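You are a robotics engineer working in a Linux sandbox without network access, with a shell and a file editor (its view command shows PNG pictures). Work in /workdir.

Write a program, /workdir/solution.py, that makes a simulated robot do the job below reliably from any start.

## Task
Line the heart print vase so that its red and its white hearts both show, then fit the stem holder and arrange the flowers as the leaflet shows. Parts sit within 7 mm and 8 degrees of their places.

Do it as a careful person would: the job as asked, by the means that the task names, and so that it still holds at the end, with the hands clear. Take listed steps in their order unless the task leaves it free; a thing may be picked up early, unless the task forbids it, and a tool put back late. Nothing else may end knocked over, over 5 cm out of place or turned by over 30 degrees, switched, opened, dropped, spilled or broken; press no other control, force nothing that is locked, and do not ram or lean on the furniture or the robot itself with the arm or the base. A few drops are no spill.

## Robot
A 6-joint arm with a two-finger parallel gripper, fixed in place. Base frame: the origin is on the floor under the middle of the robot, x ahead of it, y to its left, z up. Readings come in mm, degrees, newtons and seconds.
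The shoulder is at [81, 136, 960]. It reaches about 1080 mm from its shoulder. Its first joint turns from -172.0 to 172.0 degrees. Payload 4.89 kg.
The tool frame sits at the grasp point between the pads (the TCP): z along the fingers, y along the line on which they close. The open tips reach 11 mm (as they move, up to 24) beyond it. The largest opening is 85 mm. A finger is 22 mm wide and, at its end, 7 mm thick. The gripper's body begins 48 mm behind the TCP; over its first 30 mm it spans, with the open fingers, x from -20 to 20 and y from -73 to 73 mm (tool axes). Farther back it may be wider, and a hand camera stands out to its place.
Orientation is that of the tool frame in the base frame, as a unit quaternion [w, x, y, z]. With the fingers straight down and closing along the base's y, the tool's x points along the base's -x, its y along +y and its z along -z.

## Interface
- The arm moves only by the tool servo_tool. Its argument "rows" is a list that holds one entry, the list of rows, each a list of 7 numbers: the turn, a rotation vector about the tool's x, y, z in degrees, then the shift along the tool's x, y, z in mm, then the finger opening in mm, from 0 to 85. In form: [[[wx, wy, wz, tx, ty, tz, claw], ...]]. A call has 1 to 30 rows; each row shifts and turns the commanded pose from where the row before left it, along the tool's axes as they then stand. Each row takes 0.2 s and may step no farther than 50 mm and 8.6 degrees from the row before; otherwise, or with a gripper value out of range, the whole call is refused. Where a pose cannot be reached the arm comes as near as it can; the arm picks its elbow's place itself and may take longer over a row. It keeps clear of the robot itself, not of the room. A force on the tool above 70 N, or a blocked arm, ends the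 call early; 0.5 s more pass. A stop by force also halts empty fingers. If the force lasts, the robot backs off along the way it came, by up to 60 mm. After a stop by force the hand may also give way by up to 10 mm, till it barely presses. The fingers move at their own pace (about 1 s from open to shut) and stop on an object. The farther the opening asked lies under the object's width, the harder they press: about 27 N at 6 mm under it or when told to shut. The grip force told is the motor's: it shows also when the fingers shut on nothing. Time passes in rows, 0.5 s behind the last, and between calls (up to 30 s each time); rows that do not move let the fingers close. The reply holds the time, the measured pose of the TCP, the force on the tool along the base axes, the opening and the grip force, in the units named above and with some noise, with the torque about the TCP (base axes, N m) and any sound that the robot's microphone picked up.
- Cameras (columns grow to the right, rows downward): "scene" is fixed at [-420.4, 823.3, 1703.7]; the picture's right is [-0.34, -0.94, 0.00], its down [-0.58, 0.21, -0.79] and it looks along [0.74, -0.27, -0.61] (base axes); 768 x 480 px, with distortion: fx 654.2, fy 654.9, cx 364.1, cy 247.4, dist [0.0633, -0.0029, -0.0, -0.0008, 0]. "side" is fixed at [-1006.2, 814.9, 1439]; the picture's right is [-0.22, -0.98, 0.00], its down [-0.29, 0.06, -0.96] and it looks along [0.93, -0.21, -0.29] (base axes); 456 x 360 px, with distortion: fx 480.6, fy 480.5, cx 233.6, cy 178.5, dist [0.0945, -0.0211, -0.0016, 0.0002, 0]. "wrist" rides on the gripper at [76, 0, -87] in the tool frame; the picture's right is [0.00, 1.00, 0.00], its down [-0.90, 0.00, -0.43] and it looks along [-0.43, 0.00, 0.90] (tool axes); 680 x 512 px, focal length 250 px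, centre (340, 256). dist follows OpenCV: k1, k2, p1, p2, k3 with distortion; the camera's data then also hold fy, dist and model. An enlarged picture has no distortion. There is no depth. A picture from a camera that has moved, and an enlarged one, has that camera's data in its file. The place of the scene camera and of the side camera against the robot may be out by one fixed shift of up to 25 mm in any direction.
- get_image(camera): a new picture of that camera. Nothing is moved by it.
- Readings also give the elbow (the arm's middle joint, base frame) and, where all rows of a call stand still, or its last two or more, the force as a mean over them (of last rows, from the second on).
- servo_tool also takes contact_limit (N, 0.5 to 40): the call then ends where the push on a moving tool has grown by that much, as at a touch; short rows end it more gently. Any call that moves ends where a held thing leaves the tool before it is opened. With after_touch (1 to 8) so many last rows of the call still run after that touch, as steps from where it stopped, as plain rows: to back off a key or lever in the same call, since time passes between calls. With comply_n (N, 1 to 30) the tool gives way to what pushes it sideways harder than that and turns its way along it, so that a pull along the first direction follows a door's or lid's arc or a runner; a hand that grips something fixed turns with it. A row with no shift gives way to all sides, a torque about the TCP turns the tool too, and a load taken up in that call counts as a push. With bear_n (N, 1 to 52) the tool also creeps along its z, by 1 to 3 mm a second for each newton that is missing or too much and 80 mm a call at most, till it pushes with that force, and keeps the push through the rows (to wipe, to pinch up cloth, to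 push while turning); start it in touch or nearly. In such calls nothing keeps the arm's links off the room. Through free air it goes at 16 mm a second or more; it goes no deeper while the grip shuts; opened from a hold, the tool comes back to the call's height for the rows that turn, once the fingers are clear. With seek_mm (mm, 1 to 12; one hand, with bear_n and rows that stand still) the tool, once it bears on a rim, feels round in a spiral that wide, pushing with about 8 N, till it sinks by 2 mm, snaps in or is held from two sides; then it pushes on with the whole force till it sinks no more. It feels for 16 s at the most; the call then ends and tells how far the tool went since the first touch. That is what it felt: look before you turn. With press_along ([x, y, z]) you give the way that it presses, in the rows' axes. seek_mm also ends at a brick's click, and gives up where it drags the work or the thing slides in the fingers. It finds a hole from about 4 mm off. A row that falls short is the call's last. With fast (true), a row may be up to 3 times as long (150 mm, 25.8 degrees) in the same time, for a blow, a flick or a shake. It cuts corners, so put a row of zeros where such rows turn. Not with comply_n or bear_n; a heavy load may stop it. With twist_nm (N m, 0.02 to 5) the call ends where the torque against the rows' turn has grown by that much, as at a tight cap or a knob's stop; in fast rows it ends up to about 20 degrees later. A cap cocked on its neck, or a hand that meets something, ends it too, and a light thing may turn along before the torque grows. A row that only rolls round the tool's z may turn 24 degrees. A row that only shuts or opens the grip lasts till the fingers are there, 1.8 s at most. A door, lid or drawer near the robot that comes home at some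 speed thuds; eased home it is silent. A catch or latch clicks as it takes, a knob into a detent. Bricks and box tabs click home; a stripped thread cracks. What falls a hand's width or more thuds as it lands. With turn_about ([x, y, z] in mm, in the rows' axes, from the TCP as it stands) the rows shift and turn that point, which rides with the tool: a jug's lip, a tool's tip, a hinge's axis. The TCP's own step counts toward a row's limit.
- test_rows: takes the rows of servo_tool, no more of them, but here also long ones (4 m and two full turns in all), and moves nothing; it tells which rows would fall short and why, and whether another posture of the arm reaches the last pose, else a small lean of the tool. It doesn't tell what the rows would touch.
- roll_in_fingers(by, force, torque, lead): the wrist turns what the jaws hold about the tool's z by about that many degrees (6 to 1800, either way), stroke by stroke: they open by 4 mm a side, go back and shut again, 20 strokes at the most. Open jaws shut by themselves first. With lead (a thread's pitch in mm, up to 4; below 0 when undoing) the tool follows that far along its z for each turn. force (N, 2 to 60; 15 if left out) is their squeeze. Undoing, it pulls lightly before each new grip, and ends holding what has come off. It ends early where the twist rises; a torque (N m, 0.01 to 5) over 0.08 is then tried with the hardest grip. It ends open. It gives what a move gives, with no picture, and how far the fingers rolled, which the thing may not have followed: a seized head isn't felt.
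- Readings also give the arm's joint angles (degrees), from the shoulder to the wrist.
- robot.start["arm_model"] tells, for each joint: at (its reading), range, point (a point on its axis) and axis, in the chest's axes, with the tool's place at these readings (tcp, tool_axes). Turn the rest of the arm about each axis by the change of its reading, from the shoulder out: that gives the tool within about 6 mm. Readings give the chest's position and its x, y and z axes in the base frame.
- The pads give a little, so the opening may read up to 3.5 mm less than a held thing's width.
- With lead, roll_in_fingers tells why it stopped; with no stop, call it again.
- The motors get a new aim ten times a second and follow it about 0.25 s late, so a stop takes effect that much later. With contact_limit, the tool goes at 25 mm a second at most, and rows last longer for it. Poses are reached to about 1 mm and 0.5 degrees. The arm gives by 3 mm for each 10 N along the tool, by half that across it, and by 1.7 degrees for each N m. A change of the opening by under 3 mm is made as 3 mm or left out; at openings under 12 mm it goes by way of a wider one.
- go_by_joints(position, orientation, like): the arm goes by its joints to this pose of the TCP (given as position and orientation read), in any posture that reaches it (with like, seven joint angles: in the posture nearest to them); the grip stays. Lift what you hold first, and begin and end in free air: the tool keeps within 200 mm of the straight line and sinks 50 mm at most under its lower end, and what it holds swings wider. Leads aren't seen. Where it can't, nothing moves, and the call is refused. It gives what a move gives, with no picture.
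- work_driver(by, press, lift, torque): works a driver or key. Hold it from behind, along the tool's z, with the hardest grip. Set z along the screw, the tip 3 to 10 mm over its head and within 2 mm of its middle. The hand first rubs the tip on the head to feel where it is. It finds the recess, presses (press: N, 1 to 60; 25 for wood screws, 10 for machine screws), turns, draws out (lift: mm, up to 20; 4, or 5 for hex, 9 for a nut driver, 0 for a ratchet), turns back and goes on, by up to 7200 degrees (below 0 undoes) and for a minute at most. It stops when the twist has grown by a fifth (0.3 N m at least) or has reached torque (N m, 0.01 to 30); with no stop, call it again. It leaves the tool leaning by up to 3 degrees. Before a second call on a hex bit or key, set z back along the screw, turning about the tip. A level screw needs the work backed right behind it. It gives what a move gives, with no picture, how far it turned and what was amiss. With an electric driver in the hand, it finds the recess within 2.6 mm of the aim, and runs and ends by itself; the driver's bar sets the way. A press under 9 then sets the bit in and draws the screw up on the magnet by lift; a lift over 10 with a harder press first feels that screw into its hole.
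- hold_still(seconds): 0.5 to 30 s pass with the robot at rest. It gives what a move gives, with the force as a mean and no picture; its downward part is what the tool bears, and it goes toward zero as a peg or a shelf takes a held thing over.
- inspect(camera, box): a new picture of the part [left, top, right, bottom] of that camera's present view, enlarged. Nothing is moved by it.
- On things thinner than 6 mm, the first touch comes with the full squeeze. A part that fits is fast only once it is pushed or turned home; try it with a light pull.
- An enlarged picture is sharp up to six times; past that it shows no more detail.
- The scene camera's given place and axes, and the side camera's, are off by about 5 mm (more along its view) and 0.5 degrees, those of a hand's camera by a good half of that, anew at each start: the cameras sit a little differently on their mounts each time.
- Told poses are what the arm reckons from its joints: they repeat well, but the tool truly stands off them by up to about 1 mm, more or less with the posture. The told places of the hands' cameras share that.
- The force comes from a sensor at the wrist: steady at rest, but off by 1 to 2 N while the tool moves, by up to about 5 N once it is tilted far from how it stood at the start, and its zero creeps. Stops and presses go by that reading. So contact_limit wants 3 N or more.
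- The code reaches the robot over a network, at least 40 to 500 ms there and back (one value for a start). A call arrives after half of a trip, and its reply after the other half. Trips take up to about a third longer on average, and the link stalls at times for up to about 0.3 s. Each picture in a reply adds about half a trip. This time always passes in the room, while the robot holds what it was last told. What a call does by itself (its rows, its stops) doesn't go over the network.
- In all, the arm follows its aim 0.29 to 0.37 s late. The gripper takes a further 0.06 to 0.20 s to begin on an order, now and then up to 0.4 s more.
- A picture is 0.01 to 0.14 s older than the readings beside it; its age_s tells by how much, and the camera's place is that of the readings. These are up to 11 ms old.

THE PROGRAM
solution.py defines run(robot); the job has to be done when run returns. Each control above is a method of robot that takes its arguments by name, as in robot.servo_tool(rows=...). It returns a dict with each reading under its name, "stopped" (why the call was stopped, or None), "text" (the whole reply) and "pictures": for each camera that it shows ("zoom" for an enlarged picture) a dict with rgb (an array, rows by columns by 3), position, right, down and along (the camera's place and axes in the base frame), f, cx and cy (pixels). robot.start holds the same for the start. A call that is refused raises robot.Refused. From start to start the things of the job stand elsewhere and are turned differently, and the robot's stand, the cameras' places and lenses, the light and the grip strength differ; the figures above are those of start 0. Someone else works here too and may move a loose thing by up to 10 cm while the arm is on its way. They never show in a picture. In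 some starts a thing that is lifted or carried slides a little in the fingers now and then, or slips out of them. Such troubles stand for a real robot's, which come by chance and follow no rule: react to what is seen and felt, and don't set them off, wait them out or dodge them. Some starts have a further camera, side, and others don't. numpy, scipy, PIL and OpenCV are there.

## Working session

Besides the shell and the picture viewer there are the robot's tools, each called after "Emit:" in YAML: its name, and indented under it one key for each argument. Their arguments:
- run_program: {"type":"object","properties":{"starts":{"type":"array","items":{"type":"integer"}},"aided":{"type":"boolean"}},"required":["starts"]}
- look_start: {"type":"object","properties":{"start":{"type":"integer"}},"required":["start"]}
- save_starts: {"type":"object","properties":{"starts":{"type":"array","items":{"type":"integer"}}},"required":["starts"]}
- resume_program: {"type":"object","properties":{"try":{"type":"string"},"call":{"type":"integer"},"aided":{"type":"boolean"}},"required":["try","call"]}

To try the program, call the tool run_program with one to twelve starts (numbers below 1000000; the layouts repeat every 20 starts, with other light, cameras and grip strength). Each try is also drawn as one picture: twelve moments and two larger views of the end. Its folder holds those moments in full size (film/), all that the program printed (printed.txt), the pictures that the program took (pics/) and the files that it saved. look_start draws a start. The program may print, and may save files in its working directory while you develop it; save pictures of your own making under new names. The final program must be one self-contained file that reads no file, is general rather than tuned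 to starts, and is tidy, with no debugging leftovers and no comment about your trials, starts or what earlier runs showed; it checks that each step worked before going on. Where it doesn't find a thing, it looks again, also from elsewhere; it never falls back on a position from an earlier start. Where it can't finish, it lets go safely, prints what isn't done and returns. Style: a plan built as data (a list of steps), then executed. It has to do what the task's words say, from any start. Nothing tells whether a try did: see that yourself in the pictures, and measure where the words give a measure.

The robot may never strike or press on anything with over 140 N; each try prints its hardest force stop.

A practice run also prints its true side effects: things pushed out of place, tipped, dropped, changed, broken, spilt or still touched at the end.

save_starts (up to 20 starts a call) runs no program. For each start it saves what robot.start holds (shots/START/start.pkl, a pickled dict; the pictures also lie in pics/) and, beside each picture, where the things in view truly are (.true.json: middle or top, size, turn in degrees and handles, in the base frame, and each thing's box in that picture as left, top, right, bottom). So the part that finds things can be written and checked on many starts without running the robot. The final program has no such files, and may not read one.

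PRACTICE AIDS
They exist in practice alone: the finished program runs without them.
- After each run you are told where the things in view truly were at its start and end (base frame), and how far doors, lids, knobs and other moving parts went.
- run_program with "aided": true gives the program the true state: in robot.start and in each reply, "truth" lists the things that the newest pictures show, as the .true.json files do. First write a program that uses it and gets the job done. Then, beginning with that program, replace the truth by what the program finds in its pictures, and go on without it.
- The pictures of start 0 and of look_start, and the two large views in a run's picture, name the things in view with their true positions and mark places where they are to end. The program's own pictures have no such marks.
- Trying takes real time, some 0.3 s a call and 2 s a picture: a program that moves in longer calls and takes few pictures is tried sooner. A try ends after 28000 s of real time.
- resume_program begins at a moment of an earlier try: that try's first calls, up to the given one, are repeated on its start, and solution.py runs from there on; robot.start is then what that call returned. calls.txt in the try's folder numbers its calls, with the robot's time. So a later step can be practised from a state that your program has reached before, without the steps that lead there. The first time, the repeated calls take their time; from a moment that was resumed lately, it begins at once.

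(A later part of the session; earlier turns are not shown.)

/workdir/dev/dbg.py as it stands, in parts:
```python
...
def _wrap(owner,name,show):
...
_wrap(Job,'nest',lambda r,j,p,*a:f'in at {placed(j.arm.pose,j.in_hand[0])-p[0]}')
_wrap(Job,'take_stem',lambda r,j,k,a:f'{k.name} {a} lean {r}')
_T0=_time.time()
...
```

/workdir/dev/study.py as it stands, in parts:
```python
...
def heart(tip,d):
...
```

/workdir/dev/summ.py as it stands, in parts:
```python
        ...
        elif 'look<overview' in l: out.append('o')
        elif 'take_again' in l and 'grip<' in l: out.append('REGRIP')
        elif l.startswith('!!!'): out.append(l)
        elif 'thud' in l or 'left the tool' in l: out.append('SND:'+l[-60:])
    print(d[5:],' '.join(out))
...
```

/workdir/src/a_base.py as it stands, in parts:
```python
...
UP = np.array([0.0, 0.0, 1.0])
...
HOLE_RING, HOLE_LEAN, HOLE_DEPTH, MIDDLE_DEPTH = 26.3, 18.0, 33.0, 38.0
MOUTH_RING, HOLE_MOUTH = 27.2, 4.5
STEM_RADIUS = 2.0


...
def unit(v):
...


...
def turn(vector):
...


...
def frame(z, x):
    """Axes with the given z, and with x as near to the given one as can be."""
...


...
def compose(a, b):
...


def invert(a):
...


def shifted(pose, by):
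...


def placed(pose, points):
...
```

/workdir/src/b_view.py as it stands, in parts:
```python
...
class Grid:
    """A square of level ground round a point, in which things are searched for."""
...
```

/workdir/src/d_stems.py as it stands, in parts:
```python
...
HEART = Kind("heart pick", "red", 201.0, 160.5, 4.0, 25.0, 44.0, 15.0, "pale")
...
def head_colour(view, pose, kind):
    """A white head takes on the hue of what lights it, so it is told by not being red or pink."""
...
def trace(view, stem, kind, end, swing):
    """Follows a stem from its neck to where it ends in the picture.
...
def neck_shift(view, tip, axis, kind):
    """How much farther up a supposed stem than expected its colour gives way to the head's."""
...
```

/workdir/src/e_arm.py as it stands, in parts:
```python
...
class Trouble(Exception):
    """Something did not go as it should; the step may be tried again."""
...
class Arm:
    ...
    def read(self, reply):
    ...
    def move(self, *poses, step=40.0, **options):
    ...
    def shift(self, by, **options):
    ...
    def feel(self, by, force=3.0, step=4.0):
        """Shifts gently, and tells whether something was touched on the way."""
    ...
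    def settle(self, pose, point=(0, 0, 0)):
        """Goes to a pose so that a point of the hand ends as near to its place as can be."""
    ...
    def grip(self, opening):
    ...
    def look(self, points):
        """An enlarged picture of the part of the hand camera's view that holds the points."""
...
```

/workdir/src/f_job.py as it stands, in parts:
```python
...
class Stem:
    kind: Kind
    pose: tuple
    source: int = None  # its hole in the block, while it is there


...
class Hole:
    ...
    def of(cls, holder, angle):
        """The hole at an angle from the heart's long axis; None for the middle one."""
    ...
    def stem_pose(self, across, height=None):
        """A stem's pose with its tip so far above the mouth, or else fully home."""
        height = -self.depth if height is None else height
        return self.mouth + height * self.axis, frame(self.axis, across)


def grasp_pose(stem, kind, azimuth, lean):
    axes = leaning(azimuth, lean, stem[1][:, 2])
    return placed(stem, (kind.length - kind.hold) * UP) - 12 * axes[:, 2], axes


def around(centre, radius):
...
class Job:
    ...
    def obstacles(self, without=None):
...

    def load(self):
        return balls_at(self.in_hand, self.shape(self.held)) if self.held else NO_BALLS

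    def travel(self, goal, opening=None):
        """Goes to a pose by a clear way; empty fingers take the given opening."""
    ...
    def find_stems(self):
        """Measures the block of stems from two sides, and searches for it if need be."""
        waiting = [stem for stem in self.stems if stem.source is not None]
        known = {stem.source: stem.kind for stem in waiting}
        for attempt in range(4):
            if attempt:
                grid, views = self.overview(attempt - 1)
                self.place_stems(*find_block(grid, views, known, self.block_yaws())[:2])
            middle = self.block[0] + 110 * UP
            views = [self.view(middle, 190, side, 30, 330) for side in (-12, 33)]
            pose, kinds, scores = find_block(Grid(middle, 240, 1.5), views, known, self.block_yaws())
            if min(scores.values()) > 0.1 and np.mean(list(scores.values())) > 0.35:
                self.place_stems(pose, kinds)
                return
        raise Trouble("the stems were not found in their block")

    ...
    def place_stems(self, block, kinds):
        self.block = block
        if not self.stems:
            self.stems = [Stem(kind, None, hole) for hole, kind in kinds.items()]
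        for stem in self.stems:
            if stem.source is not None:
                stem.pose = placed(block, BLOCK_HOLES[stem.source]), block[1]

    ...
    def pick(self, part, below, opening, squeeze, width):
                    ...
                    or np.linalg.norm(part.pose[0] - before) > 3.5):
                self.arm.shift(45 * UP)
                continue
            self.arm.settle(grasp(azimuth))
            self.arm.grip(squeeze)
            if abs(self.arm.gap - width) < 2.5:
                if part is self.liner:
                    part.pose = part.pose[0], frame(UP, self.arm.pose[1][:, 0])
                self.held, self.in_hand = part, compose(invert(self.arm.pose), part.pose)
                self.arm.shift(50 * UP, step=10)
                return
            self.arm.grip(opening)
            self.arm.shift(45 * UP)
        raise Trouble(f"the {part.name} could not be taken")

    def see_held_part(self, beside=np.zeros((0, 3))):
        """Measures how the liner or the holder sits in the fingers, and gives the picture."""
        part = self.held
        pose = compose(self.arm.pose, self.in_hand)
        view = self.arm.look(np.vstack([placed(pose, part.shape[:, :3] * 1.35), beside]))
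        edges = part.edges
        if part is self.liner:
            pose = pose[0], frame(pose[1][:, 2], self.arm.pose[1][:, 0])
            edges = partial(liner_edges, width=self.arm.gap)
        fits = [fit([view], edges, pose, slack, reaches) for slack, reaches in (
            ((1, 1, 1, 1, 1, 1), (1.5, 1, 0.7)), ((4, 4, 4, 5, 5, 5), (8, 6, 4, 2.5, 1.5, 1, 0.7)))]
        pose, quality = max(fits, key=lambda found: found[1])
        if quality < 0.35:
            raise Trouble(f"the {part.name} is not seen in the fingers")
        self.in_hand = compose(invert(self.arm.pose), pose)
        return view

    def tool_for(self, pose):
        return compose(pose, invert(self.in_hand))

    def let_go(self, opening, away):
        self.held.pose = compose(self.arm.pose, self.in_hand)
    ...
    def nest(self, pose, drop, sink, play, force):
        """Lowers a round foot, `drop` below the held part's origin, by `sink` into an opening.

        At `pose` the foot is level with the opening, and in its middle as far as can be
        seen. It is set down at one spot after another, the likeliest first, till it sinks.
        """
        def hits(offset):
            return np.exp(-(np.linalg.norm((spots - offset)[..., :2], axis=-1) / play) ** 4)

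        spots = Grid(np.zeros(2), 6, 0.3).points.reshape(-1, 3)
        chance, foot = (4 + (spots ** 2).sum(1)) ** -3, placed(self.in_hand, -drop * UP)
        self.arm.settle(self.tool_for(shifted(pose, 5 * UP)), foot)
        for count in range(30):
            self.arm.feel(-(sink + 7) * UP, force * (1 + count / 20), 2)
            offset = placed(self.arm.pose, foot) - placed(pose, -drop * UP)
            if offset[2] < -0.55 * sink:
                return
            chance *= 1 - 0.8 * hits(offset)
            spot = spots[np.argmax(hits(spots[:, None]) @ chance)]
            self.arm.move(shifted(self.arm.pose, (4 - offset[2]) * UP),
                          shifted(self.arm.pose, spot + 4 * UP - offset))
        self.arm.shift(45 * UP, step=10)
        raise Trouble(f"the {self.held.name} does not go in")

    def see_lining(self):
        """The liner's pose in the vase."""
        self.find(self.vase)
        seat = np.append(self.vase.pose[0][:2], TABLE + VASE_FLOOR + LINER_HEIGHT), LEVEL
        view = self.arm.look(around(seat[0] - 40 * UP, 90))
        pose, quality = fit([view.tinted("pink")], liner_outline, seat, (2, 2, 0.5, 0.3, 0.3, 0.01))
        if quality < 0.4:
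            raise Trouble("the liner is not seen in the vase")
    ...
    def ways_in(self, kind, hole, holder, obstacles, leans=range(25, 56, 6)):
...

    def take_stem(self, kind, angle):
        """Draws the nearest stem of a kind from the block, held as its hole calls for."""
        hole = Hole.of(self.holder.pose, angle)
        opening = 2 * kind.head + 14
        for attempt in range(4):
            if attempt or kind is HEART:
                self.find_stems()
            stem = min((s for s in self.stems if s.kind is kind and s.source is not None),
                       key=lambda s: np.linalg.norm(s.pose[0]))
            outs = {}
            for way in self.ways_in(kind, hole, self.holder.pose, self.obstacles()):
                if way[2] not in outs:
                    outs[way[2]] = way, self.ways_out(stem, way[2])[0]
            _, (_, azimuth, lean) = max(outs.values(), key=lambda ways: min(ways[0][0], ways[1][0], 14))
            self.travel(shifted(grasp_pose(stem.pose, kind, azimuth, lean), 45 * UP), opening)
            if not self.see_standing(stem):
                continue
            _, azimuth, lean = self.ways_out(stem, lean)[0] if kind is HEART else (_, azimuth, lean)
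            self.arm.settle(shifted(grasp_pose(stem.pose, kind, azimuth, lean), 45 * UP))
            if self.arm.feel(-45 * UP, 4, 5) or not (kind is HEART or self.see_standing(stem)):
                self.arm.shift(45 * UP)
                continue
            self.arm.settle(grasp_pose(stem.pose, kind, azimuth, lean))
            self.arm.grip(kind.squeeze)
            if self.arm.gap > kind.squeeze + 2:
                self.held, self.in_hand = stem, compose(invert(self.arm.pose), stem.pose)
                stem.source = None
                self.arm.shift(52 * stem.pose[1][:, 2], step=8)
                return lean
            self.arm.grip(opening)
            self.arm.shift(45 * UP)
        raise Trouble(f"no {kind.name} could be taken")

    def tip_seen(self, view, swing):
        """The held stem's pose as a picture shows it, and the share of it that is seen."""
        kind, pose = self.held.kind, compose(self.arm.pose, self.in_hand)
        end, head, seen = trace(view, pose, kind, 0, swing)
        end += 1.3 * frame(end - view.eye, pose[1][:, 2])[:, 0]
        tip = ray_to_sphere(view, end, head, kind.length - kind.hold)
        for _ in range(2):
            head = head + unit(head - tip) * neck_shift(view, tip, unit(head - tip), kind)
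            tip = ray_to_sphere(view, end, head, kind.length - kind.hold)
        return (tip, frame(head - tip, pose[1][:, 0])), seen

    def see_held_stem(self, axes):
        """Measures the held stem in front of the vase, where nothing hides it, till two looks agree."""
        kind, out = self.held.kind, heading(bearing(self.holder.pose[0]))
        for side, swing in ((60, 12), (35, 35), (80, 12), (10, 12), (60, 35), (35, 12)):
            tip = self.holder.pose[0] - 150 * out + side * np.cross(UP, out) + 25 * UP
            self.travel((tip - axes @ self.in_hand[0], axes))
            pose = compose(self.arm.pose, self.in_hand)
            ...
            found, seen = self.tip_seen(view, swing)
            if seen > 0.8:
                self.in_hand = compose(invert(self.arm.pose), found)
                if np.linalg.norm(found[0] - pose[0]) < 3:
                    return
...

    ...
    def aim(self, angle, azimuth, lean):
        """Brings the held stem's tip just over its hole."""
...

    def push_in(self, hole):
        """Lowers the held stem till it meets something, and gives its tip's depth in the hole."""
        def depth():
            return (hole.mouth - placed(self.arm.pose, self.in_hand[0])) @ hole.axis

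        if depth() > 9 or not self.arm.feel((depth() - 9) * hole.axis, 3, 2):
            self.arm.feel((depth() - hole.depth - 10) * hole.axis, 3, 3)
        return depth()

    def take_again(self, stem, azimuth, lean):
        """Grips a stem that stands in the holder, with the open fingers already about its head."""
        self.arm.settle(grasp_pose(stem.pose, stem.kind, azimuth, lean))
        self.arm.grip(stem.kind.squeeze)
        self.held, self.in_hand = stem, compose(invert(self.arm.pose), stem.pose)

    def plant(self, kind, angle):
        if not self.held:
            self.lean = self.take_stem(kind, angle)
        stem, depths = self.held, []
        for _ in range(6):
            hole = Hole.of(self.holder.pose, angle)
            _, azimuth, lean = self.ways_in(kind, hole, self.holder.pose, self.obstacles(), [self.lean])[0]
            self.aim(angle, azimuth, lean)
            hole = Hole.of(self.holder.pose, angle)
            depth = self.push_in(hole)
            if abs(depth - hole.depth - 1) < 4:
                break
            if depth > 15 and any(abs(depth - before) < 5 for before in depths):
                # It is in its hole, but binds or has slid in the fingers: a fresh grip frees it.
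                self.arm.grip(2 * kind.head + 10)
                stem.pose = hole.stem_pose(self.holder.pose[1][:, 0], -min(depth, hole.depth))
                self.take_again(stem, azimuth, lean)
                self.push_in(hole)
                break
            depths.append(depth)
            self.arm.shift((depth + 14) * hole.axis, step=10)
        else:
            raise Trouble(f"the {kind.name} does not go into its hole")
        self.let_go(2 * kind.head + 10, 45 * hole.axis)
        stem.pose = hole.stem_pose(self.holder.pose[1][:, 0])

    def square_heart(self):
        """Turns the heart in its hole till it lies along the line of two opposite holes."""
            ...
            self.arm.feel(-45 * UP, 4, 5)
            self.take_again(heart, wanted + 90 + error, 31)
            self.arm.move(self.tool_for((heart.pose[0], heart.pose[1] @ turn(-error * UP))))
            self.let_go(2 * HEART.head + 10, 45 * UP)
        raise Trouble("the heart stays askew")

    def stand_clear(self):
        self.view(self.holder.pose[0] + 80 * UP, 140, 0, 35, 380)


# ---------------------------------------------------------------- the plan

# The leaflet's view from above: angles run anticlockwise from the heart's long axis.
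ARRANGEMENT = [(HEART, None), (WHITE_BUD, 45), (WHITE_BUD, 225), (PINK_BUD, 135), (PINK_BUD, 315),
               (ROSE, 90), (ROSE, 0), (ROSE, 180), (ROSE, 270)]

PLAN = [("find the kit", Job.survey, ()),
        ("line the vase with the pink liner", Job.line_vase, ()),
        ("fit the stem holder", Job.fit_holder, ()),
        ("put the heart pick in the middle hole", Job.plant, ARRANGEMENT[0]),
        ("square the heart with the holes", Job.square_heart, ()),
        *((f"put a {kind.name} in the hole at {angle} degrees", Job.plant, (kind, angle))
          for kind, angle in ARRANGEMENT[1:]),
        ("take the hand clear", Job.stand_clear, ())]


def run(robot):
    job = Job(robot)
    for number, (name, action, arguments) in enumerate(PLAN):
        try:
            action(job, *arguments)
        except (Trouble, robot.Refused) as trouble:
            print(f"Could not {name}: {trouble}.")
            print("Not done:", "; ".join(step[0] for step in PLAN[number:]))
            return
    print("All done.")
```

```bash
cd /workdir && sed -n '/=== step 1 /,$p' runs/032_start46/log.txt | cut -c1-200 | grep -v route | sed -n '14,75p'; ls runs/032_start43/ runs/032_start43/film; cat runs/032_start43/calls.txt | sed -n 28,36p
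```

```text
       > fit liner_edges [399.2 842.4 895.5] d[-0.4 -0.1  1.5] turn[ 0.  0. -0.] q=0.93 
       > fit liner_edges [399.2 842.4 895.5] d[-1.1 -1.5  1.5] turn[-0.  0. -0.] q=0.95 
 22   29.5 settle<pick<line_vase              1 [394.8 836.3 942.5] F [ 0.4 -0.2  0.3] g 85.1 0.0  
 23   30.5 settle<pick<line_vase              1 [395.1 837.4 941.6] F [ 0.3  0.  -0.1] g 85.1 0.0  
 24   33.3 feel<pick<line_vase                10 [395.2 837.1 896.5] F [-0.4  0.4  0.1] g 85.1 0.0  
 25        look<pick<line_vase                inspect [186, 106, 504, 345]
       > fit liner_edges [399.3 842.3 895.4] d[ 0.1 -0.1  1.4] turn[-0.  0. -0.] q=0.95 
       > fit liner_edges [399.3 842.3 895.4] d[-2.1 -2.3  1.4] turn[-0.   0.1 -0. ] q=0.96 
 26   36.2 grip<pick<line_vase                3 [395.1 837.3 897.3] F [-0.2  0.2  2.8] g 71.1 6.4  
 27   38.2 pick<line_vase                     6 [395.  836.8 946.6] F [-0.5 -0.4 -0.4] g 71.1 5.3  
 28   41.1 travel<over_vase<line_vase         9 [ 528.9  660.2 1060.3] F [-0.5  0.4 -0.6] g 71.1 5.5  
 29        look<see_held_part<over_vase       inspect [171, 83, 519, 345]
       > fit liner_edges [ 533.3  666.2 1057.5] d[-0.   1.1 -0.9] turn[-0.1  0.7  0.1] q=0.77 
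       > fit liner_edges [ 532.6  666.  1058. ] d[-0.7  1.  -0.4] turn[-0.2  0.4 -2.1] q=0.89 
       > see_held_part in hand [-5.3  0.7  5. ] axis [-24.5  -0.1 -51.8] | at [ 532.6  666.  1058. ] mid [ 532.6  666.  1058. ] true [([534.0, 664.0, 994.0], -35.0, 0, [930.0, 1057.0])] 
       > lip_centre [535.8 664.9 905. ] d[ 2.6  0.  -1.5] 0.40 
 30   42.6 settle<nest<line_vase              2 [ 532.2  659.7 1037.9] F [ 0.5 -0.1  0.5] g 71.1 5.1  
 31   43.6 settle<nest<line_vase              1 [ 532.9  658.6 1037.8] F [ 0.3  0.  -0.6] g 71.1 5.3  
 32   45.1 feel<nest<line_vase                11 [ 532.7  658.5 1034.4] F [ 0.4 -0.5  0. ] g 71.1 6.0 stopped in row 5: the force on the tool changed by as much as was aske 
 33   46.5 nest<line_vase                     2 [ 532.   658.8 1037.2] F [-0.1  0.9 -1.2] g 71.1 5.5  
 34   48.1 feel<nest<line_vase                11 [ 531.6  658.5 1033.9] F [ 0.   0.1 -0.7] g 71.1 5.7 stopped in row 5: the force on the tool changed by as much as was aske 
 35   49.5 nest<line_vase                     2 [ 533.   660.7 1037.1] F [-0.3  0.5 -0.1] g 71.1 5.1  
 36   51.1 feel<nest<line_vase                11 [ 533.   660.2 1034.4] F [0.4 0.5 0.9] g 71.1 5.7 stopped in row 5: the force on the tool changed by as much as was aske 
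 37   52.5 nest<line_vase                     2 [ 533.4  657.5 1037.3] F [ 0.4  0.9 -0.3] g 71.1 5.5  
 38   54.0 feel<nest<line_vase                11 [ 533.2  657.4 1033.9] F [ 0.7  0.4 -0.1] g 71.1 5.5 stopped in row 4: the force on the tool changed by as much as was aske 
 39   55.4 nest<line_vase                     2 [ 531.8  659.9 1037.7] F [ 0.   0.3 -0.2] g 71.1 5.3  
 40   57.0 feel<nest<line_vase                11 [ 531.7  659.7 1033.8] F [0.8 0.8 0.4] g 71.1 5.9 stopped in row 5: the force on the tool changed by as much as was aske 
 41   58.4 nest<line_vase                     2 [ 533.6  659.6 1037.1] F [ 0.8  0.7 -0.4] g 71.1 5.5  
 42   60.1 feel<nest<line_vase                11 [ 533.4  659.5 1033.5] F [-0.1  0.8  0.3] g 71.1 5.7 stopped in row 5: the force on the tool changed by as much as was aske 
 43   61.5 nest<line_vase                     2 [ 532.1  657.3 1037. ] F [ 0.2 -0.1 -0.9] g 71.1 5.2  
 44   63.2 feel<nest<line_vase                11 [ 531.9  656.9 1032.6] F [0.5 0.7 0. ] g 71.1 5.9 stopped in row 5: the force on the tool changed by as much as was aske 
 45   64.5 nest<line_vase                     2 [ 530.3  659.3 1037.4] F [ 1.2 -0.5 -0.6] g 71.1 5.5  
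 46   66.2 feel<nest<line_vase                11 [ 530.4  658.9 1033. ] F [0.4 0.  0.2] g 71.1 5.8 stopped in row 5: the force on the tool changed by as much as was aske 
 47   67.6 nest<line_vase                     2 [ 534.5  658.4 1037.7] F [-0.1  0.4 -0.2] g 71.1 5.4  
 48   69.3 feel<nest<line_vase                11 [ 534.1  658.3 1032.6] F [ 0.6  0.8 -0.5] g 71.1 5.8 stopped in row 5: the force on the tool changed by as much as was aske 
 49   70.7 nest<line_vase                     2 [ 531.5  661.1 1037.6] F [ 0.5  0.5 -0.8] g 71.1 5.6  
 50   72.5 feel<nest<line_vase                11 [ 531.3  660.8 1032.7] F [0.4 0.3 0.1] g 71.1 6.2 stopped in row 5: the force on the tool changed by as much as was aske 
 51   73.8 nest<line_vase                     2 [ 531.   657.8 1037.3] F [ 0.6  0.3 -1.1] g 71.1 5.2  
 52   75.7 feel<nest<line_vase                11 [ 530.6  657.7 1031.7] F [1.1 0.4 0.1] g 71.1 6.0 stopped in row 6: the force on the tool changed by as much as was aske 
 53   77.0 nest<line_vase                     2 [ 535.1  660.1 1037.3] F [ 0.   0.  -0.4] g 71.1 5.9  
 54   78.9 feel<nest<line_vase                11 [ 534.7  660.1 1031.7] F [0.5 0.  0.1] g 71.1 6.0 stopped in row 7: the force on the tool changed by as much as was aske 
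 55   80.2 nest<line_vase                     2 [ 535.2  656.7 1037.3] F [ 1.2 -0.1 -0.9] g 71.1 5.8  
 56   82.1 feel<nest<line_vase                11 [ 534.9  656.5 1031.7] F [ 0.5  0.6 -0.8] g 71.1 5.7 stopped in row 6: the force on the tool changed by as much as was aske 
 57   83.4 nest<line_vase                     2 [ 533.7  662.  1037.9] F [-0.8  0.9 -0.8] g 71.1 6.0  
 58   85.5 feel<nest<line_vase                11 [ 533.6  661.6 1031.2] F [-0.1  0.5  0.2] g 71.1 5.4 stopped in row 7: the force on the tool changed by as much as was aske 
 59   86.8 nest<line_vase                     2 [ 531.8  656.7 1037.2] F [ 0.6  0.2 -0.8] g 71.1 6.0  
 60   89.0 feel<nest<line_vase                11 [ 531.5  656.4 1029.6] F [ 0.4  0.5 -0.5] g 71.1 5.7 stopped in row 7: the force on the tool changed by as much as was aske 
 61   90.3 nest<line_vase                     2 [ 530.6  659.7 1037.1] F [ 1.1  0.2 -1. ] g 71.1 6.0  
 62   92.3 feel<nest<line_vase                11 [ 530.7  659.4 1030.3] F [ 0.7 -0.2  0.4] g 71.1 5.1 stopped in row 7: the force on the tool changed by as much as was aske 
 63   93.7 nest<line_vase                     2 [ 534.7  659.2 1037.3] F [ 0.   0.3 -1.2] g 71.1 5.1  
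 64   96.0 feel<nest<line_vase                11 [ 534.5  659.3 1029.6] F [0.7 0.4 0.3] g 71.1 5.6 stopped in row 8: the force on the tool changed by as much as was aske 
 65   97.3 nest<line_vase                     2 [ 533.9  655.4 1037.9] F [ 0.8  0.2 -0.8] g 71.1 5.6  
 66   99.6 feel<nest<line_vase                11 [ 533.2  655.8 1028.8] F [ 0.9 -0.6 -0.7] g 71.1 5.5 stopped in row 8: the force on the tool changed by as much as was aske 
 67  101.0 nest<line_vase                     2 [ 532.8  661.2 1037.7] F [ 0.4 -0.4 -1. ] g 71.1 5.5  
 68  103.5 feel<nest<line_vase                11 [ 532.7  661.1 1027.3] F [-0.1  0.1 -0.2] g 70.8 5.7 stopped in row 9: the force on the tool changed by as much as was aske 
 69  104.8 nest<line_vase                     2 [ 528.8  660.6 1037.1] F [ 0.9  0.6 -0.6] g 70.8 5.5  
 70  107.4 feel<nest<line_vase                11 [ 529.   659.9 1025.9] F [ 0.2 -0.5  1.1] g 71.1 6.5 stopped in row 10: the force on the tool changed by as much as was ask 
 71  108.8 nest<line_vase                     2 [ 528.6  657.2 1037.1] F [ 1.3  0.  -1.2] g 71.1 5.1  
 72  111.4 feel<nest<line_vase                11 [ 528.7  657.2 1024.9] F [-0.2  0.  -0.9] g 71.1 5.7 stopped in row 10: the force on the tool changed by as much as was ask 
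       > nest in at [-3.5 -1.7 -8.3] (3.3s)
 73  112.6 feel<line_vase                     20 [ 528.9  657.2 1024.5] F [ 0.4 -1.2 -0.3] g 71.1 5.5 stopped in row 2: the force on the tool changed by as much as was aske 
 74  114.4 grip<let_go<line_vase              3 [ 528.7  657.4 1024.7] F [ 0.1 -0.7  0. ] g 85.1 0.1  
runs/032_start43/:
calls.txt
film
film.png
log.txt
pics
printed.txt
solution.py
state0.pkl
state1.pkl
truths.pkl

runs/032_start43/film:
00_0s.png
01_15s.png
02_22s.png
03_34s.png
04_40s.png
05_53s.png
06_59s.png
07_70s.png
08_75s.png
09_87s.png
10_95s.png
11_103s.png
28 47.9 s inspect
29 49.6 s servo_tool
30 50.9 s servo_tool
31 52.1 s servo_tool
32 53.3 s servo_tool
33 55.2 s servo_tool
34 56.8 s servo_tool
35 58.6 s servo_tool
36 60.2 s servo_tool
```

View /workdir/runs/032_start43/film.png

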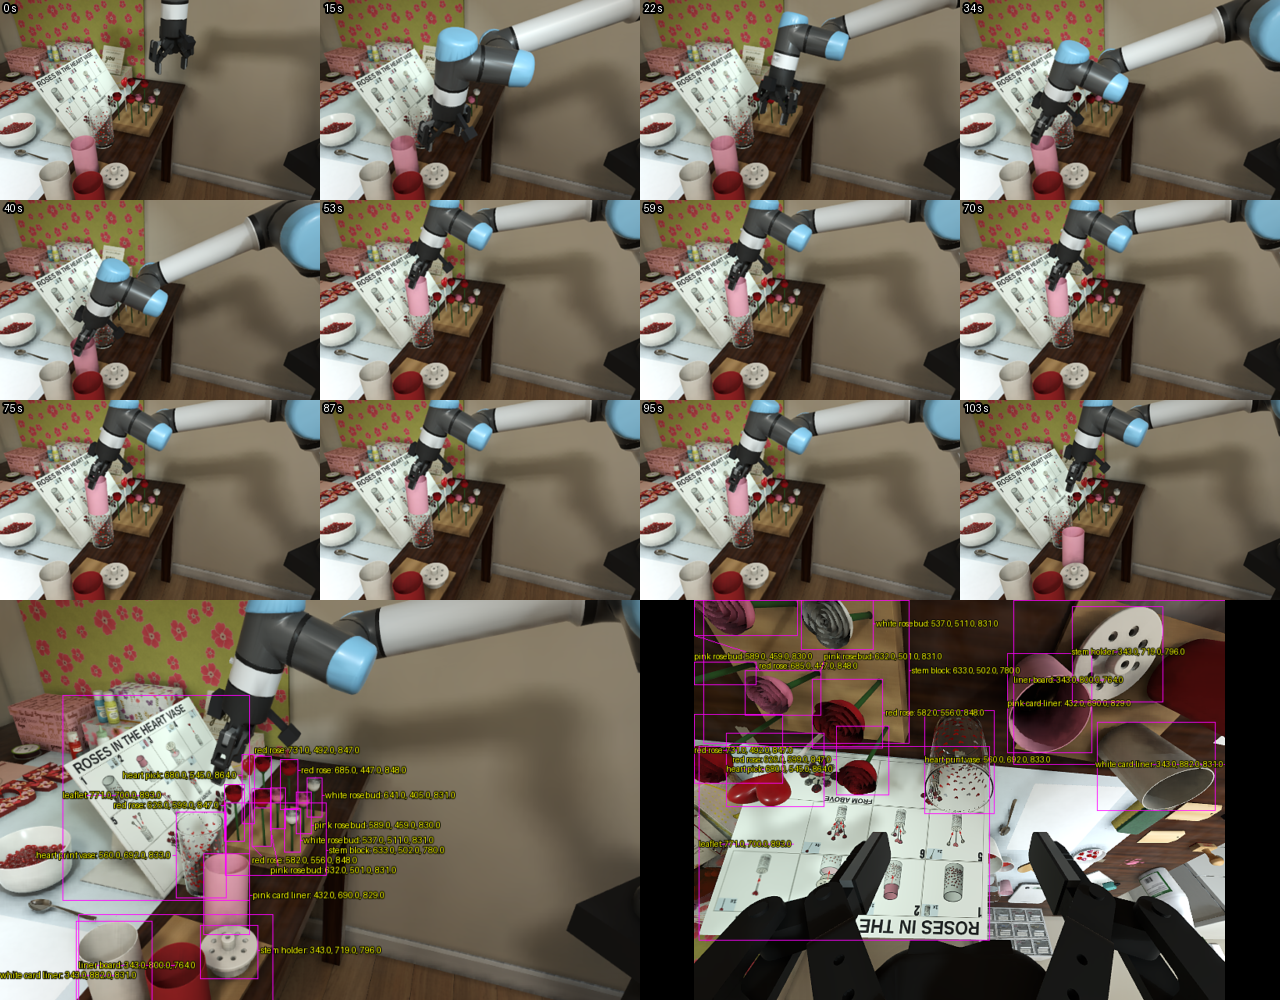

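```bash
cd /workdir && cat > dev/t23.py <<'P'
import sys,glob,re,numpy as np
np.set_printoptions(precision=1,suppress=True)
V=lambda s:np.array(re.split('[ ,]+',s.strip()),float)
R={}
for d in sorted(glob.glob(f'runs/{sys.argv[1]}*')):
    L=open(d+'/log.txt').read().split('\n'); out=[]
    for i,l in enumerate(L):
        if '> see_held_stem' in l and 'true [(' in l:
            mid=V(re.search(r'mid \[(.*?)\]',l).group(1)); t=V(re.search(r'true \[\(\[(.*?)\]',l).group(1))
            k=[x for x in L[:i] if '> trace' in x][-1].split()[2][0]; ns=sum(float(x.split()[2]) for x in L[i-4:i] if 'neck_shift' in x)
            out.append(f'{k}{(mid-t)[2]:+.1f}/{ns:+.0f}'); R.setdefault(k,[]).append(mid-t)
    print(d[9:],*out)
for k,a in R.items(): print(k,np.median(a,0),np.std(a,0))
P
python3 dev/t23.py 032;  sed -n '/=== step 3 /,$p' runs/032_start47/log.txt | cut -c1-230 | grep -v "route\|fit h" | sed -n '14,75p'
```

```text
start19 h-0.7/+1 w+0.1/+0 w+0.0/+0 p+0.2/-0 p-0.3/-1 r+1.1/+1 r-0.7/-1 r+0.3/+0 r+0.0/+0
start40 h-1.5/-2 w-0.6/-0 w-1.3/-1 p-0.7/-1 p-1.7/-2 r+0.6/+0 r+0.4/-1 r-1.2/-1 r-0.8/-0 r-0.8/-0
start41 h-1.7/-2 w-0.3/-0 w-1.3/-1 p-0.8/-0 p-0.6/+0 r-1.6/-1 r+0.1/+0 r-0.6/-1 r-0.3/+0
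start42 h-0.2/+2 w-0.5/-1 w-0.3/-1 p-0.2/-1 p-2.1/+0 r+0.6/+0 r-2.5/-2 r+0.0/-0 r-0.6/-1 r-0.9/+0
start43
start44 h-2.9/-2 w-0.7/+0 w-2.1/+0 p-2.5/+0 p-2.8/+0 r-0.1/-1 r-0.1/+0 r-2.4/-0 r-1.5/-1 r-2.2/+0 r-2.2/+0 r-1.9/+0
start45 h-0.9/+0 w-0.4/-0 w+0.2/+0 p-0.3/-0 p-1.3/-1 r+0.9/+1 r-0.8/-1 r+0.0/-1 r-0.5/-0
start46
start47 h-3.7/+0 h-3.9/-1 h-3.7/+0
start48 h-2.6/-2 w-1.7/-0 w-1.4/-0 p-1.0/-1 p-2.1/+0 r-0.7/-1 r-0.6/+0 r-0.8/-1 r-1.5/-0
start49
start50 h+0.2/+2 w-0.9/+0 w-0.2/-0 p+0.0/-1 p-2.2/+0 r+0.4/+0 r-0.9/-1 r-0.7/+0 r-0.6/-0 r-0.3/-1 r-1.0/-0
h [-0.7  1.1 -1.7] [1.1 1.1 1.4]
w [-0.3 -0.1 -0.6] [0.6 0.5 0.7]
p [-0.4  0.4 -0.9] [1.1 1.1 0.9]
r [-0.3 -0.1 -0.6] [1.  1.2 0.9]
 74  106.6 take_stem<plant                    7 [ 692.9  516.6 1010.7] F [ 0.1 -0.2 -2.3] g 49.7 21.3  
       > take_stem heart pick None lean 31 (0.9s)
 75  110.3 travel<see_held_stem<aim           11 [ 386.1  609.6 1133. ] F [ 0.6 -0.2 -1.7] g 49.2 19.4  
 76        look<see_held_stem<aim             inspect [218, 95, 466, 282]
       > trace heart pick end[ 4.2  0.1 -1.4] head[ -0.5  -0.  186. ] seen=1.00 
       > neck_shift -3.0 
       > neck_shift -0.0 
       > tip_seen [ 4.8 -0.9 -2.9] 
 77  111.4 travel<see_held_stem<aim           1 [ 402.5  594.3 1137.2] F [-0.2 -0.2 -1.1] g 49.2 19.8  
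 78        look<see_held_stem<aim             inspect [192, 50, 494, 277]
       > trace heart pick end[ 0.5  0.  -3.5] head[ -0.7  -0.  186. ] seen=1.00 
       > neck_shift 0.4 
       > neck_shift -0.0 
       > tip_seen [ 0.1 -0.7  0.5] 
       > see_held_stem in hand [ 94.5  -4.8 174.4] axis [-29.1   1.9 -49.3] | at [409.5 587.1 939.1] mid [ 407.3  594.2 1039.3] true [([406.0, 592.0, 1043.0], -45.0, 4, [941.0, 1145.0])] (0.7s)
 79  113.4 travel<aim<plant                   5 [ 529.1  692.2 1145.5] F [ 0.2  0.4 -1.6] g 49.2 19.7  
 80        look<aim<plant                     inspect [174, 33, 500, 278]
 81  114.5 settle<aim<plant                   1 [ 527.6  680.  1135.7] F [ 0.1  0.1 -1.5] g 49.2 19.8  
 82  115.5 settle<aim<plant                   1 [ 528.7  679.9 1134.2] F [-0.1 -0.5 -1.6] g 49.2 19.5  
 83  116.5 settle<aim<plant                   1 [ 527.8  679.1 1135.4] F [ 0.   0.4 -1.6] g 49.2 19.3  
 84  117.4 settle<aim<plant                   1 [ 528.1  680.1 1134. ] F [ 0.2  0.1 -1.5] g 49.2 19.6  
 85  118.4 settle<aim<plant                   1 [ 528.2  679.9 1135.1] F [-0.3  0.2 -1.8] g 49.2 20.0  
 86  120.8 feel<push_in<plant                 8 [ 528.4  679.4 1121.2] F [-0.4 -0.1 -0.7] g 49.2 19.9  
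 87  122.6 feel<push_in<plant                 14 [ 528.4  679.6 1111. ] F [ 0.   0.6 -0.6] g 48.7 20.0 stopped in row 6: the force on the tool changed by as much as was aske 
       > push_in depth 18.9 
 88  124.2 plant                              4 [ 528.6  679.4 1144.3] F [ 0.2 -0.4 -1.9] g 48.7 19.6  
 89  125.9 travel<see_held_stem<aim           5 [ 388.8  598.5 1135.5] F [ 0.3  0.3 -1.4] g 48.7 19.9  
 90        look<see_held_stem<aim             inspect [216, 97, 457, 278]
       > trace heart pick end[-0.5 -0.   0.1] head[  0.5   0.  186. ] seen=1.00 
       > neck_shift -0.6 
       > neck_shift -0.0 
       > tip_seen [ 0.6  1.8 -0.6] 
       > see_held_stem in hand [ 93.2  -4.3 175.8] axis [-28.6   1.6 -49.6] | at [392.6 606.2 936.6] mid [ 392.3  605.5 1037.1] true [([391.0, 603.0, 1041.0], -46.0, 0, [941.0, 1142.0])] 
 91  127.9 travel<aim<plant                   5 [ 527.7  680.3 1144.2] F [ 0.   0.  -1.9] g 48.7 19.1  
 92        look<aim<plant                     inspect [175, 35, 496, 277]
 93  129.0 settle<aim<plant                   1 [ 527.7  681.4 1136. ] F [-0.6 -0.1 -1.3] g 48.7 20.1  
 94  130.1 settle<aim<plant                   1 [ 530.   681.8 1136. ] F [-0.3 -0.6 -1.4] g 48.7 19.8  
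 95  132.6 feel<push_in<plant                 8 [ 530.4  681.3 1122.2] F [-0.9  0.7 -0.7] g 48.7 20.0  
 96  135.0 feel<push_in<plant                 14 [ 530.2  681.5 1103.9] F [-1.   0.4 -1.8] g 48.7 19.3 stopped in row 9: the force on the tool changed by as much as was aske 
       > push_in depth 26.9 
 97  136.7 plant                              5 [ 530.1  681.1 1145.6] F [ 0.1 -0.4 -1.8] g 48.7 19.1  
 98  138.5 travel<see_held_stem<aim           5 [ 389.   599.9 1135.5] F [-0.1  0.2 -1.5] g 48.5 18.0  
 99        look<see_held_stem<aim             inspect [219, 99, 456, 277]
       > trace heart pick end[-0.   0.   0.6] head[ -0.5  -0.  186. ] seen=1.00 
       > neck_shift 0.2 
       > neck_shift -0.0 
       > tip_seen [1.  1.3 0.2] 
       > see_held_stem in hand [ 91.7  -4.2 176.4] axis [-28.1   1.7 -49.9] | at [392.2 607.2 936.8] mid [ 391.9  606.8 1037.3] true [([391.0, 604.0, 1041.0], -51.0, 0, [940.0, 1142.0])] 
100  140.4 travel<aim<plant                   5 [ 527.7  682.  1145.7] F [-0.2 -0.6 -1.3] g 48.5 17.9  
101        look<aim<plant                     inspect [175, 38, 494, 278]
102  141.6 settle<aim<plant                   1 [ 529.1  680.1 1135.7] F [ 0.3  0.2 -1.2] g 48.5 18.7  
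103  144.0 feel<push_in<plant                 8 [ 528.7  680.5 1122. ] F [-0.5  0.6 -0.4] g 48.5 17.9  
104  146.0 feel<push_in<plant                 14 [ 528.9  680.4 1108.2] F [-0.4  0.3 -1.3] g 48.5 17.7 stopped in row 7: the force on the tool changed by as much as was aske 
       > push_in depth 22.5 
105  147.6 grip<plant                         3 [ 529.2  679.6 1109. ] F [ 0.  -0.4 -1.3] g 60.7 0.1  
106  148.6 settle<take_again<plant            1 [ 528.1  682.8 1106.1] F [-0.7 -0.5 -1.3] g 60.7 0.0  
107  150.4 grip<take_again<plant              3 [ 528.1  682.8 1106. ] F [-0.3 -0.7 -1.6] g 44.9 0.1  
108  151.7 feel<push_in<plant                 9 [ 528.   682.6 1103.6] F [-0.1 -0.5 -0.9] g 45.1 0.6 stopped in row 3: the force on the tool changed by as much as was aske 
       > push_in depth 24.9 
109  153.4 grip<let_go<plant                  3 [ 528.   682.6 1103.7] F [-0.2 -0.3 -1. ] g 60.0 0.1  
110  154.8 let_go<plant                       3 [ 528.1  682.9 1149.1] F [ 0.4 -0.1 -2.4] g 60.0 0.0  
=== step 4 square_heart [] after call 110 wall 246s cpu 11s
```

```bash
cd /workdir && cp -r src dev/src_032 && python3 - <<'P'
p='src/f_job.py'; s=open(p).read()
def rep(old,new):
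    global s
    assert s.count(old)==1,(s.count(old),old); s=s.replace(old,new)
def between(a,b,new):
    global s
    i=s.index(a); j=s.index(b,i); s=s[:i]+new+s[j:]

rep('''    source: int = None  # its hole in the block, while it is there
''','''    source: int         # the number of its hole in the block
    waiting: bool = True
    neck: float = 0.0   # the neck's shift that the camera shows at a fresh grip
''')
rep("waiting = [stem for stem in self.stems if stem.source is not None]\n        known = {stem.source: stem.kind for stem in waiting}",
    "known = {stem.source: stem.kind for stem in self.stems if stem.waiting}")
rep("            if stem.source is not None:\n","            if stem.waiting:\n")
rep("s.kind is kind and s.source is not None","s.kind is kind and s.waiting")
between("        spots = Grid(np.zeros(2), 6, 0.3)","        self.arm.shift(45 * UP, step=10)\n        raise Trouble(f\"the {self.held.name} does not go in",
'''        spots = Grid(np.zeros(2), 6, 0.3).points.reshape(-1, 3)
        chance, spot, slid = (4 + (spots ** 2).sum(1)) ** -3, np.zeros(3), True
        for count in range(30):
            before, foot = self.in_hand, placed(self.in_hand, -drop * UP)
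            if slid:
                self.arm.settle(self.tool_for(shifted(pose, spot + 5 * UP)), foot)
            self.arm.feel(-(sink + 7) * UP, force * (1 + count / 20), 2)
            self.see_held_part()
            slid = np.linalg.norm(placed(self.in_hand, -drop * UP) - foot) > play + 0.7
            if not slid:
                self.in_hand = before
            offset = placed(self.held_pose(), -drop * UP) - placed(pose, -drop * UP)
            if offset[2] < -0.55 * sink:
                return
            if slid:
                self.arm.shift((6 - offset[2]) * UP)
                continue
            chance *= 1 - 0.8 * hits(offset)
            spot = spots[np.argmax(hits(spots[:, None]) @ chance)]
            self.arm.move(shifted(self.arm.pose, (4 - offset[2]) * UP),
                          shifted(self.arm.pose, spot + 4 * UP - offset))
''')
s=s.replace("compose(self.arm.pose, self.in_hand)","self.held_pose()")
rep('''    def tool_for(self, pose):
        return compose(pose, invert(self.in_hand))

''','')
rep('''    def load(self):
''','''    def held_pose(self):
        return compose(self.arm.pose, self.in_hand)

    def tool_for(self, pose):
        """The tool's pose that gives the held thing this pose."""
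        return compose(pose, invert(self.in_hand))

    def hold(self, thing, pose):
        """Notes that the fingers hold a thing, and where it is."""
        self.held, self.in_hand = thing, compose(invert(self.arm.pose), pose)

    def load(self):
''')
rep("self.held, self.in_hand = part, compose(invert(self.arm.pose), part.pose)","self.hold(part, part.pose)")
rep("        self.in_hand = compose(invert(self.arm.pose), pose)\n        return view","        self.hold(part, pose)\n        return view")
rep("self.in_hand = compose(invert(self.arm.pose), found)","self.hold(self.held, found)")
rep('''            self.arm.settle(grasp_pose(stem.pose, kind, azimuth, lean))
            self.arm.grip(kind.squeeze)
            if self.arm.gap > kind.squeeze + 2:
                self.held, self.in_hand = stem, compose(invert(self.arm.pose), stem.pose)
                stem.source = None
                self.arm.shift(52 * stem.pose[1][:, 2], step=8)
                return lean
''','''            if self.grip_stem(stem, azimuth, lean):
                stem.waiting, self.lean = False, lean
                self.arm.shift(52 * stem.pose[1][:, 2], step=8)
                return
''')
between("    def take_again(","    def plant(","")
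rep('''    def take_stem(self, kind, angle):
''','''    def see_neck(self, pose, kind):
        view = self.arm.look(around(placed(pose, kind.neck * UP), 28))
        return neck_shift(view, pose[0], pose[1][:, 2], kind)

    def grip_stem(self, stem, azimuth, lean):
        """Shuts the fingers, which are already about its head, on a stem; tells whether they hold it."""
        self.arm.settle(grasp_pose(stem.pose, stem.kind, azimuth, lean))
        self.arm.grip(stem.kind.squeeze)
        if self.arm.gap > stem.kind.squeeze + 2:
            self.hold(stem, stem.pose)
            stem.neck = self.see_neck(stem.pose, stem.kind)
        return self.held is stem

    def take_stem(self, kind, angle):
''')
rep('''            head = head + unit(head - tip) * neck_shift(view, tip, unit(head - tip), kind)
''','''            axis = unit(head - tip)
            head = head + axis * (neck_shift(view, tip, axis, kind) - self.held.neck)
''')
between("    def push_in(","    def square_heart(",'''    def push_in(self, hole):
        """Lowers the held stem till it meets something, and gives its tip's depth in the hole."""
        def depth():
            return (hole.mouth - self.held_pose()[0]) @ hole.axis

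        stem = self.held
        if self.arm.feel((depth() - ENGAGED) * hole.axis, 3, 2):
            return depth()
        for force in (3, 6, 9):
            self.arm.feel((depth() - hole.depth - 10) * hole.axis, force, 3)
            slide = self.see_neck(self.held_pose(), stem.kind) - stem.neck
            self.hold(stem, shifted(self.held_pose(), slide * hole.axis))
            if not ENGAGED < depth() < hole.depth - 3:
                break
        return depth()

    def plant(self, kind, angle):
        if not self.held:
            self.take_stem(kind, angle)
        stem = self.held
        for _ in range(6):
            hole = Hole.of(self.holder.pose, angle)
            _, azimuth, lean = self.ways_in(kind, hole, self.holder.pose, self.obstacles(), [self.lean])[0]
            self.aim(angle, azimuth, lean)
            hole = Hole.of(self.holder.pose, angle)
            depth = self.push_in(hole)
            if depth > ENGAGED + 1:
                break
            self.arm.shift((depth + 14) * hole.axis, step=10)
        else:
            raise Trouble(f"the {kind.name} does not go into its hole")
        self.let_go(2 * kind.head + 10, 45 * hole.axis)
        stem.pose = hole.rest_pose(self.holder.pose[1][:, 0])
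        self.see_planted(stem)

    def see_planted(self, stem):
        kind = stem.kind
        view = self.arm.look(np.vstack([around(placed(stem.pose, (kind.length - 20) * UP), 30),
                                        around(placed(stem.pose, HOLE_DEPTH * UP), 20)]))
        if kind is HEART:
            return 0
        end, head, seen = trace(view, stem.pose, kind, HOLE_DEPTH, 4)
        return head_colour(view, stem.pose, kind), seen, neck_shift(view, stem.pose[0], stem.pose[1][:, 2], kind) - stem.neck

''')
rep('''        return self.mouth + height * self.axis, frame(self.axis, across)
''','''        return self.mouth + height * self.axis, frame(self.axis, across)

    def rest_pose(self, across):
        """The pose of a stem that is home and leans outwards as far as the hole lets it."""
        axis = unit(self.axis + 0.11 * self.axis * [1, 1, 0])
        return self.mouth - self.depth * axis, frame(axis, across)
''')
rep('''            self.take_again(heart, wanted + 90 + error, 31)
            self.arm.move(self.tool_for((heart.pose[0], heart.pose[1] @ turn(-error * UP))))
            self.let_go(2 * HEART.head + 10, 45 * UP)
''','''            if not self.grip_stem(heart, wanted + 90 + error, 31):
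                raise Trouble("the heart could not be taken")
            self.arm.move(self.tool_for((heart.pose[0], heart.pose[1] @ turn(-error * UP))))
            self.let_go(2 * HEART.head + 10, 45 * UP)
''')
rep('''        self.view(self.holder.pose[0] + 80 * UP, 140, 0, 35, 380)
''','''        self.view(self.holder.pose[0] + 80 * UP, 140, 0, 35, 380)

    # ---- when something goes wrong

    def still_holds(self):
        if isinstance(self.held, Stem):
            return self.arm.gap > self.held.kind.squeeze + 1.5
        try:
            self.see_held_part()
        except Trouble:
            return False
        return True

    def recover(self):
        """Finds out whether the fingers still hold their load, and backs off."""
        self.arm.grip(self.arm.opening)
        if self.held and not self.still_holds():
            if isinstance(self.held, Stem):
                self.held.waiting = True
            self.held = None
        if not self.held:
            self.arm.grip(self.arm.opening + 20)
        self.arm.feel(40 * UP, 6, 5)

    def put_back(self):
        """Sets a held thing down where it was taken from."""
        if self.held:
            self.travel(self.tool_for(shifted(self.held.pose, 55 * UP)))
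            self.arm.feel(-60 * UP)
            self.let_go(self.arm.gap + 20, 60 * UP)
''')
s=s[:s.index("def run(robot):")]+'''def carry_out(job, name, action, arguments):
    """Tries one step up to four times, and tells whether it worked."""
    for _ in range(4):
        try:
            action(job, *arguments)
            return True
        except (Trouble, job.robot.Refused) as trouble:
            print(f"Trying to {name}: {trouble}.")
        with contextlib.suppress(Trouble, job.robot.Refused):
            job.recover()
    return False


def run(robot):
    job = Job(robot)
    for number, step in enumerate(PLAN):
        if not carry_out(job, *step):
            with contextlib.suppress(Trouble, robot.Refused):
                job.put_back()
            print("Not done:", "; ".join(name for name, _, _ in PLAN[number:]))
            return
    print("All done.")
'''
open(p,'w').write(s)
p='src/a_base.py'; s=open(p).read()
rep("STEM_RADIUS = 2.0\n","ENGAGED = 9.0   # a stem whose tip is this deep is in its hole\n")
open(p,'w').write(s)
p='dev/dbg.py'; s=open(p).read()
rep("_wrap(Job,'take_stem',lambda r,j,k,a:f'{k.name} {a} lean {r}')","_wrap(Job,'take_stem',lambda r,j,k,a:f'{k.name} {a} lean {j.lean}'); _wrap(Job,'see_planted',lambda r,*a:f'{r}'); _wrap(Job,'still_holds',lambda r,*a:f'{r}')")
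open(p,'w').write(s)
p='dev/summ.py'; s=open(p).read()
s=s.replace("elif 'take_again' in l and 'grip<' in l","elif 'grip<grip_stem<sq' in l")
s=s.replace("elif 'thud' in l or 'left the tool' in l: out.append('SND:'+l[-60:])","elif 'thud' in l: out.append('THUD')\n        elif 'left the tool' in l and 'grip<pick' not in l: out.append('LEFT')")
open(p,'w').write(s)
P
grep -n "STEM_RADIUS\|take_again" src/*; ./build.sh dbg
```

```text
1625 lines
```

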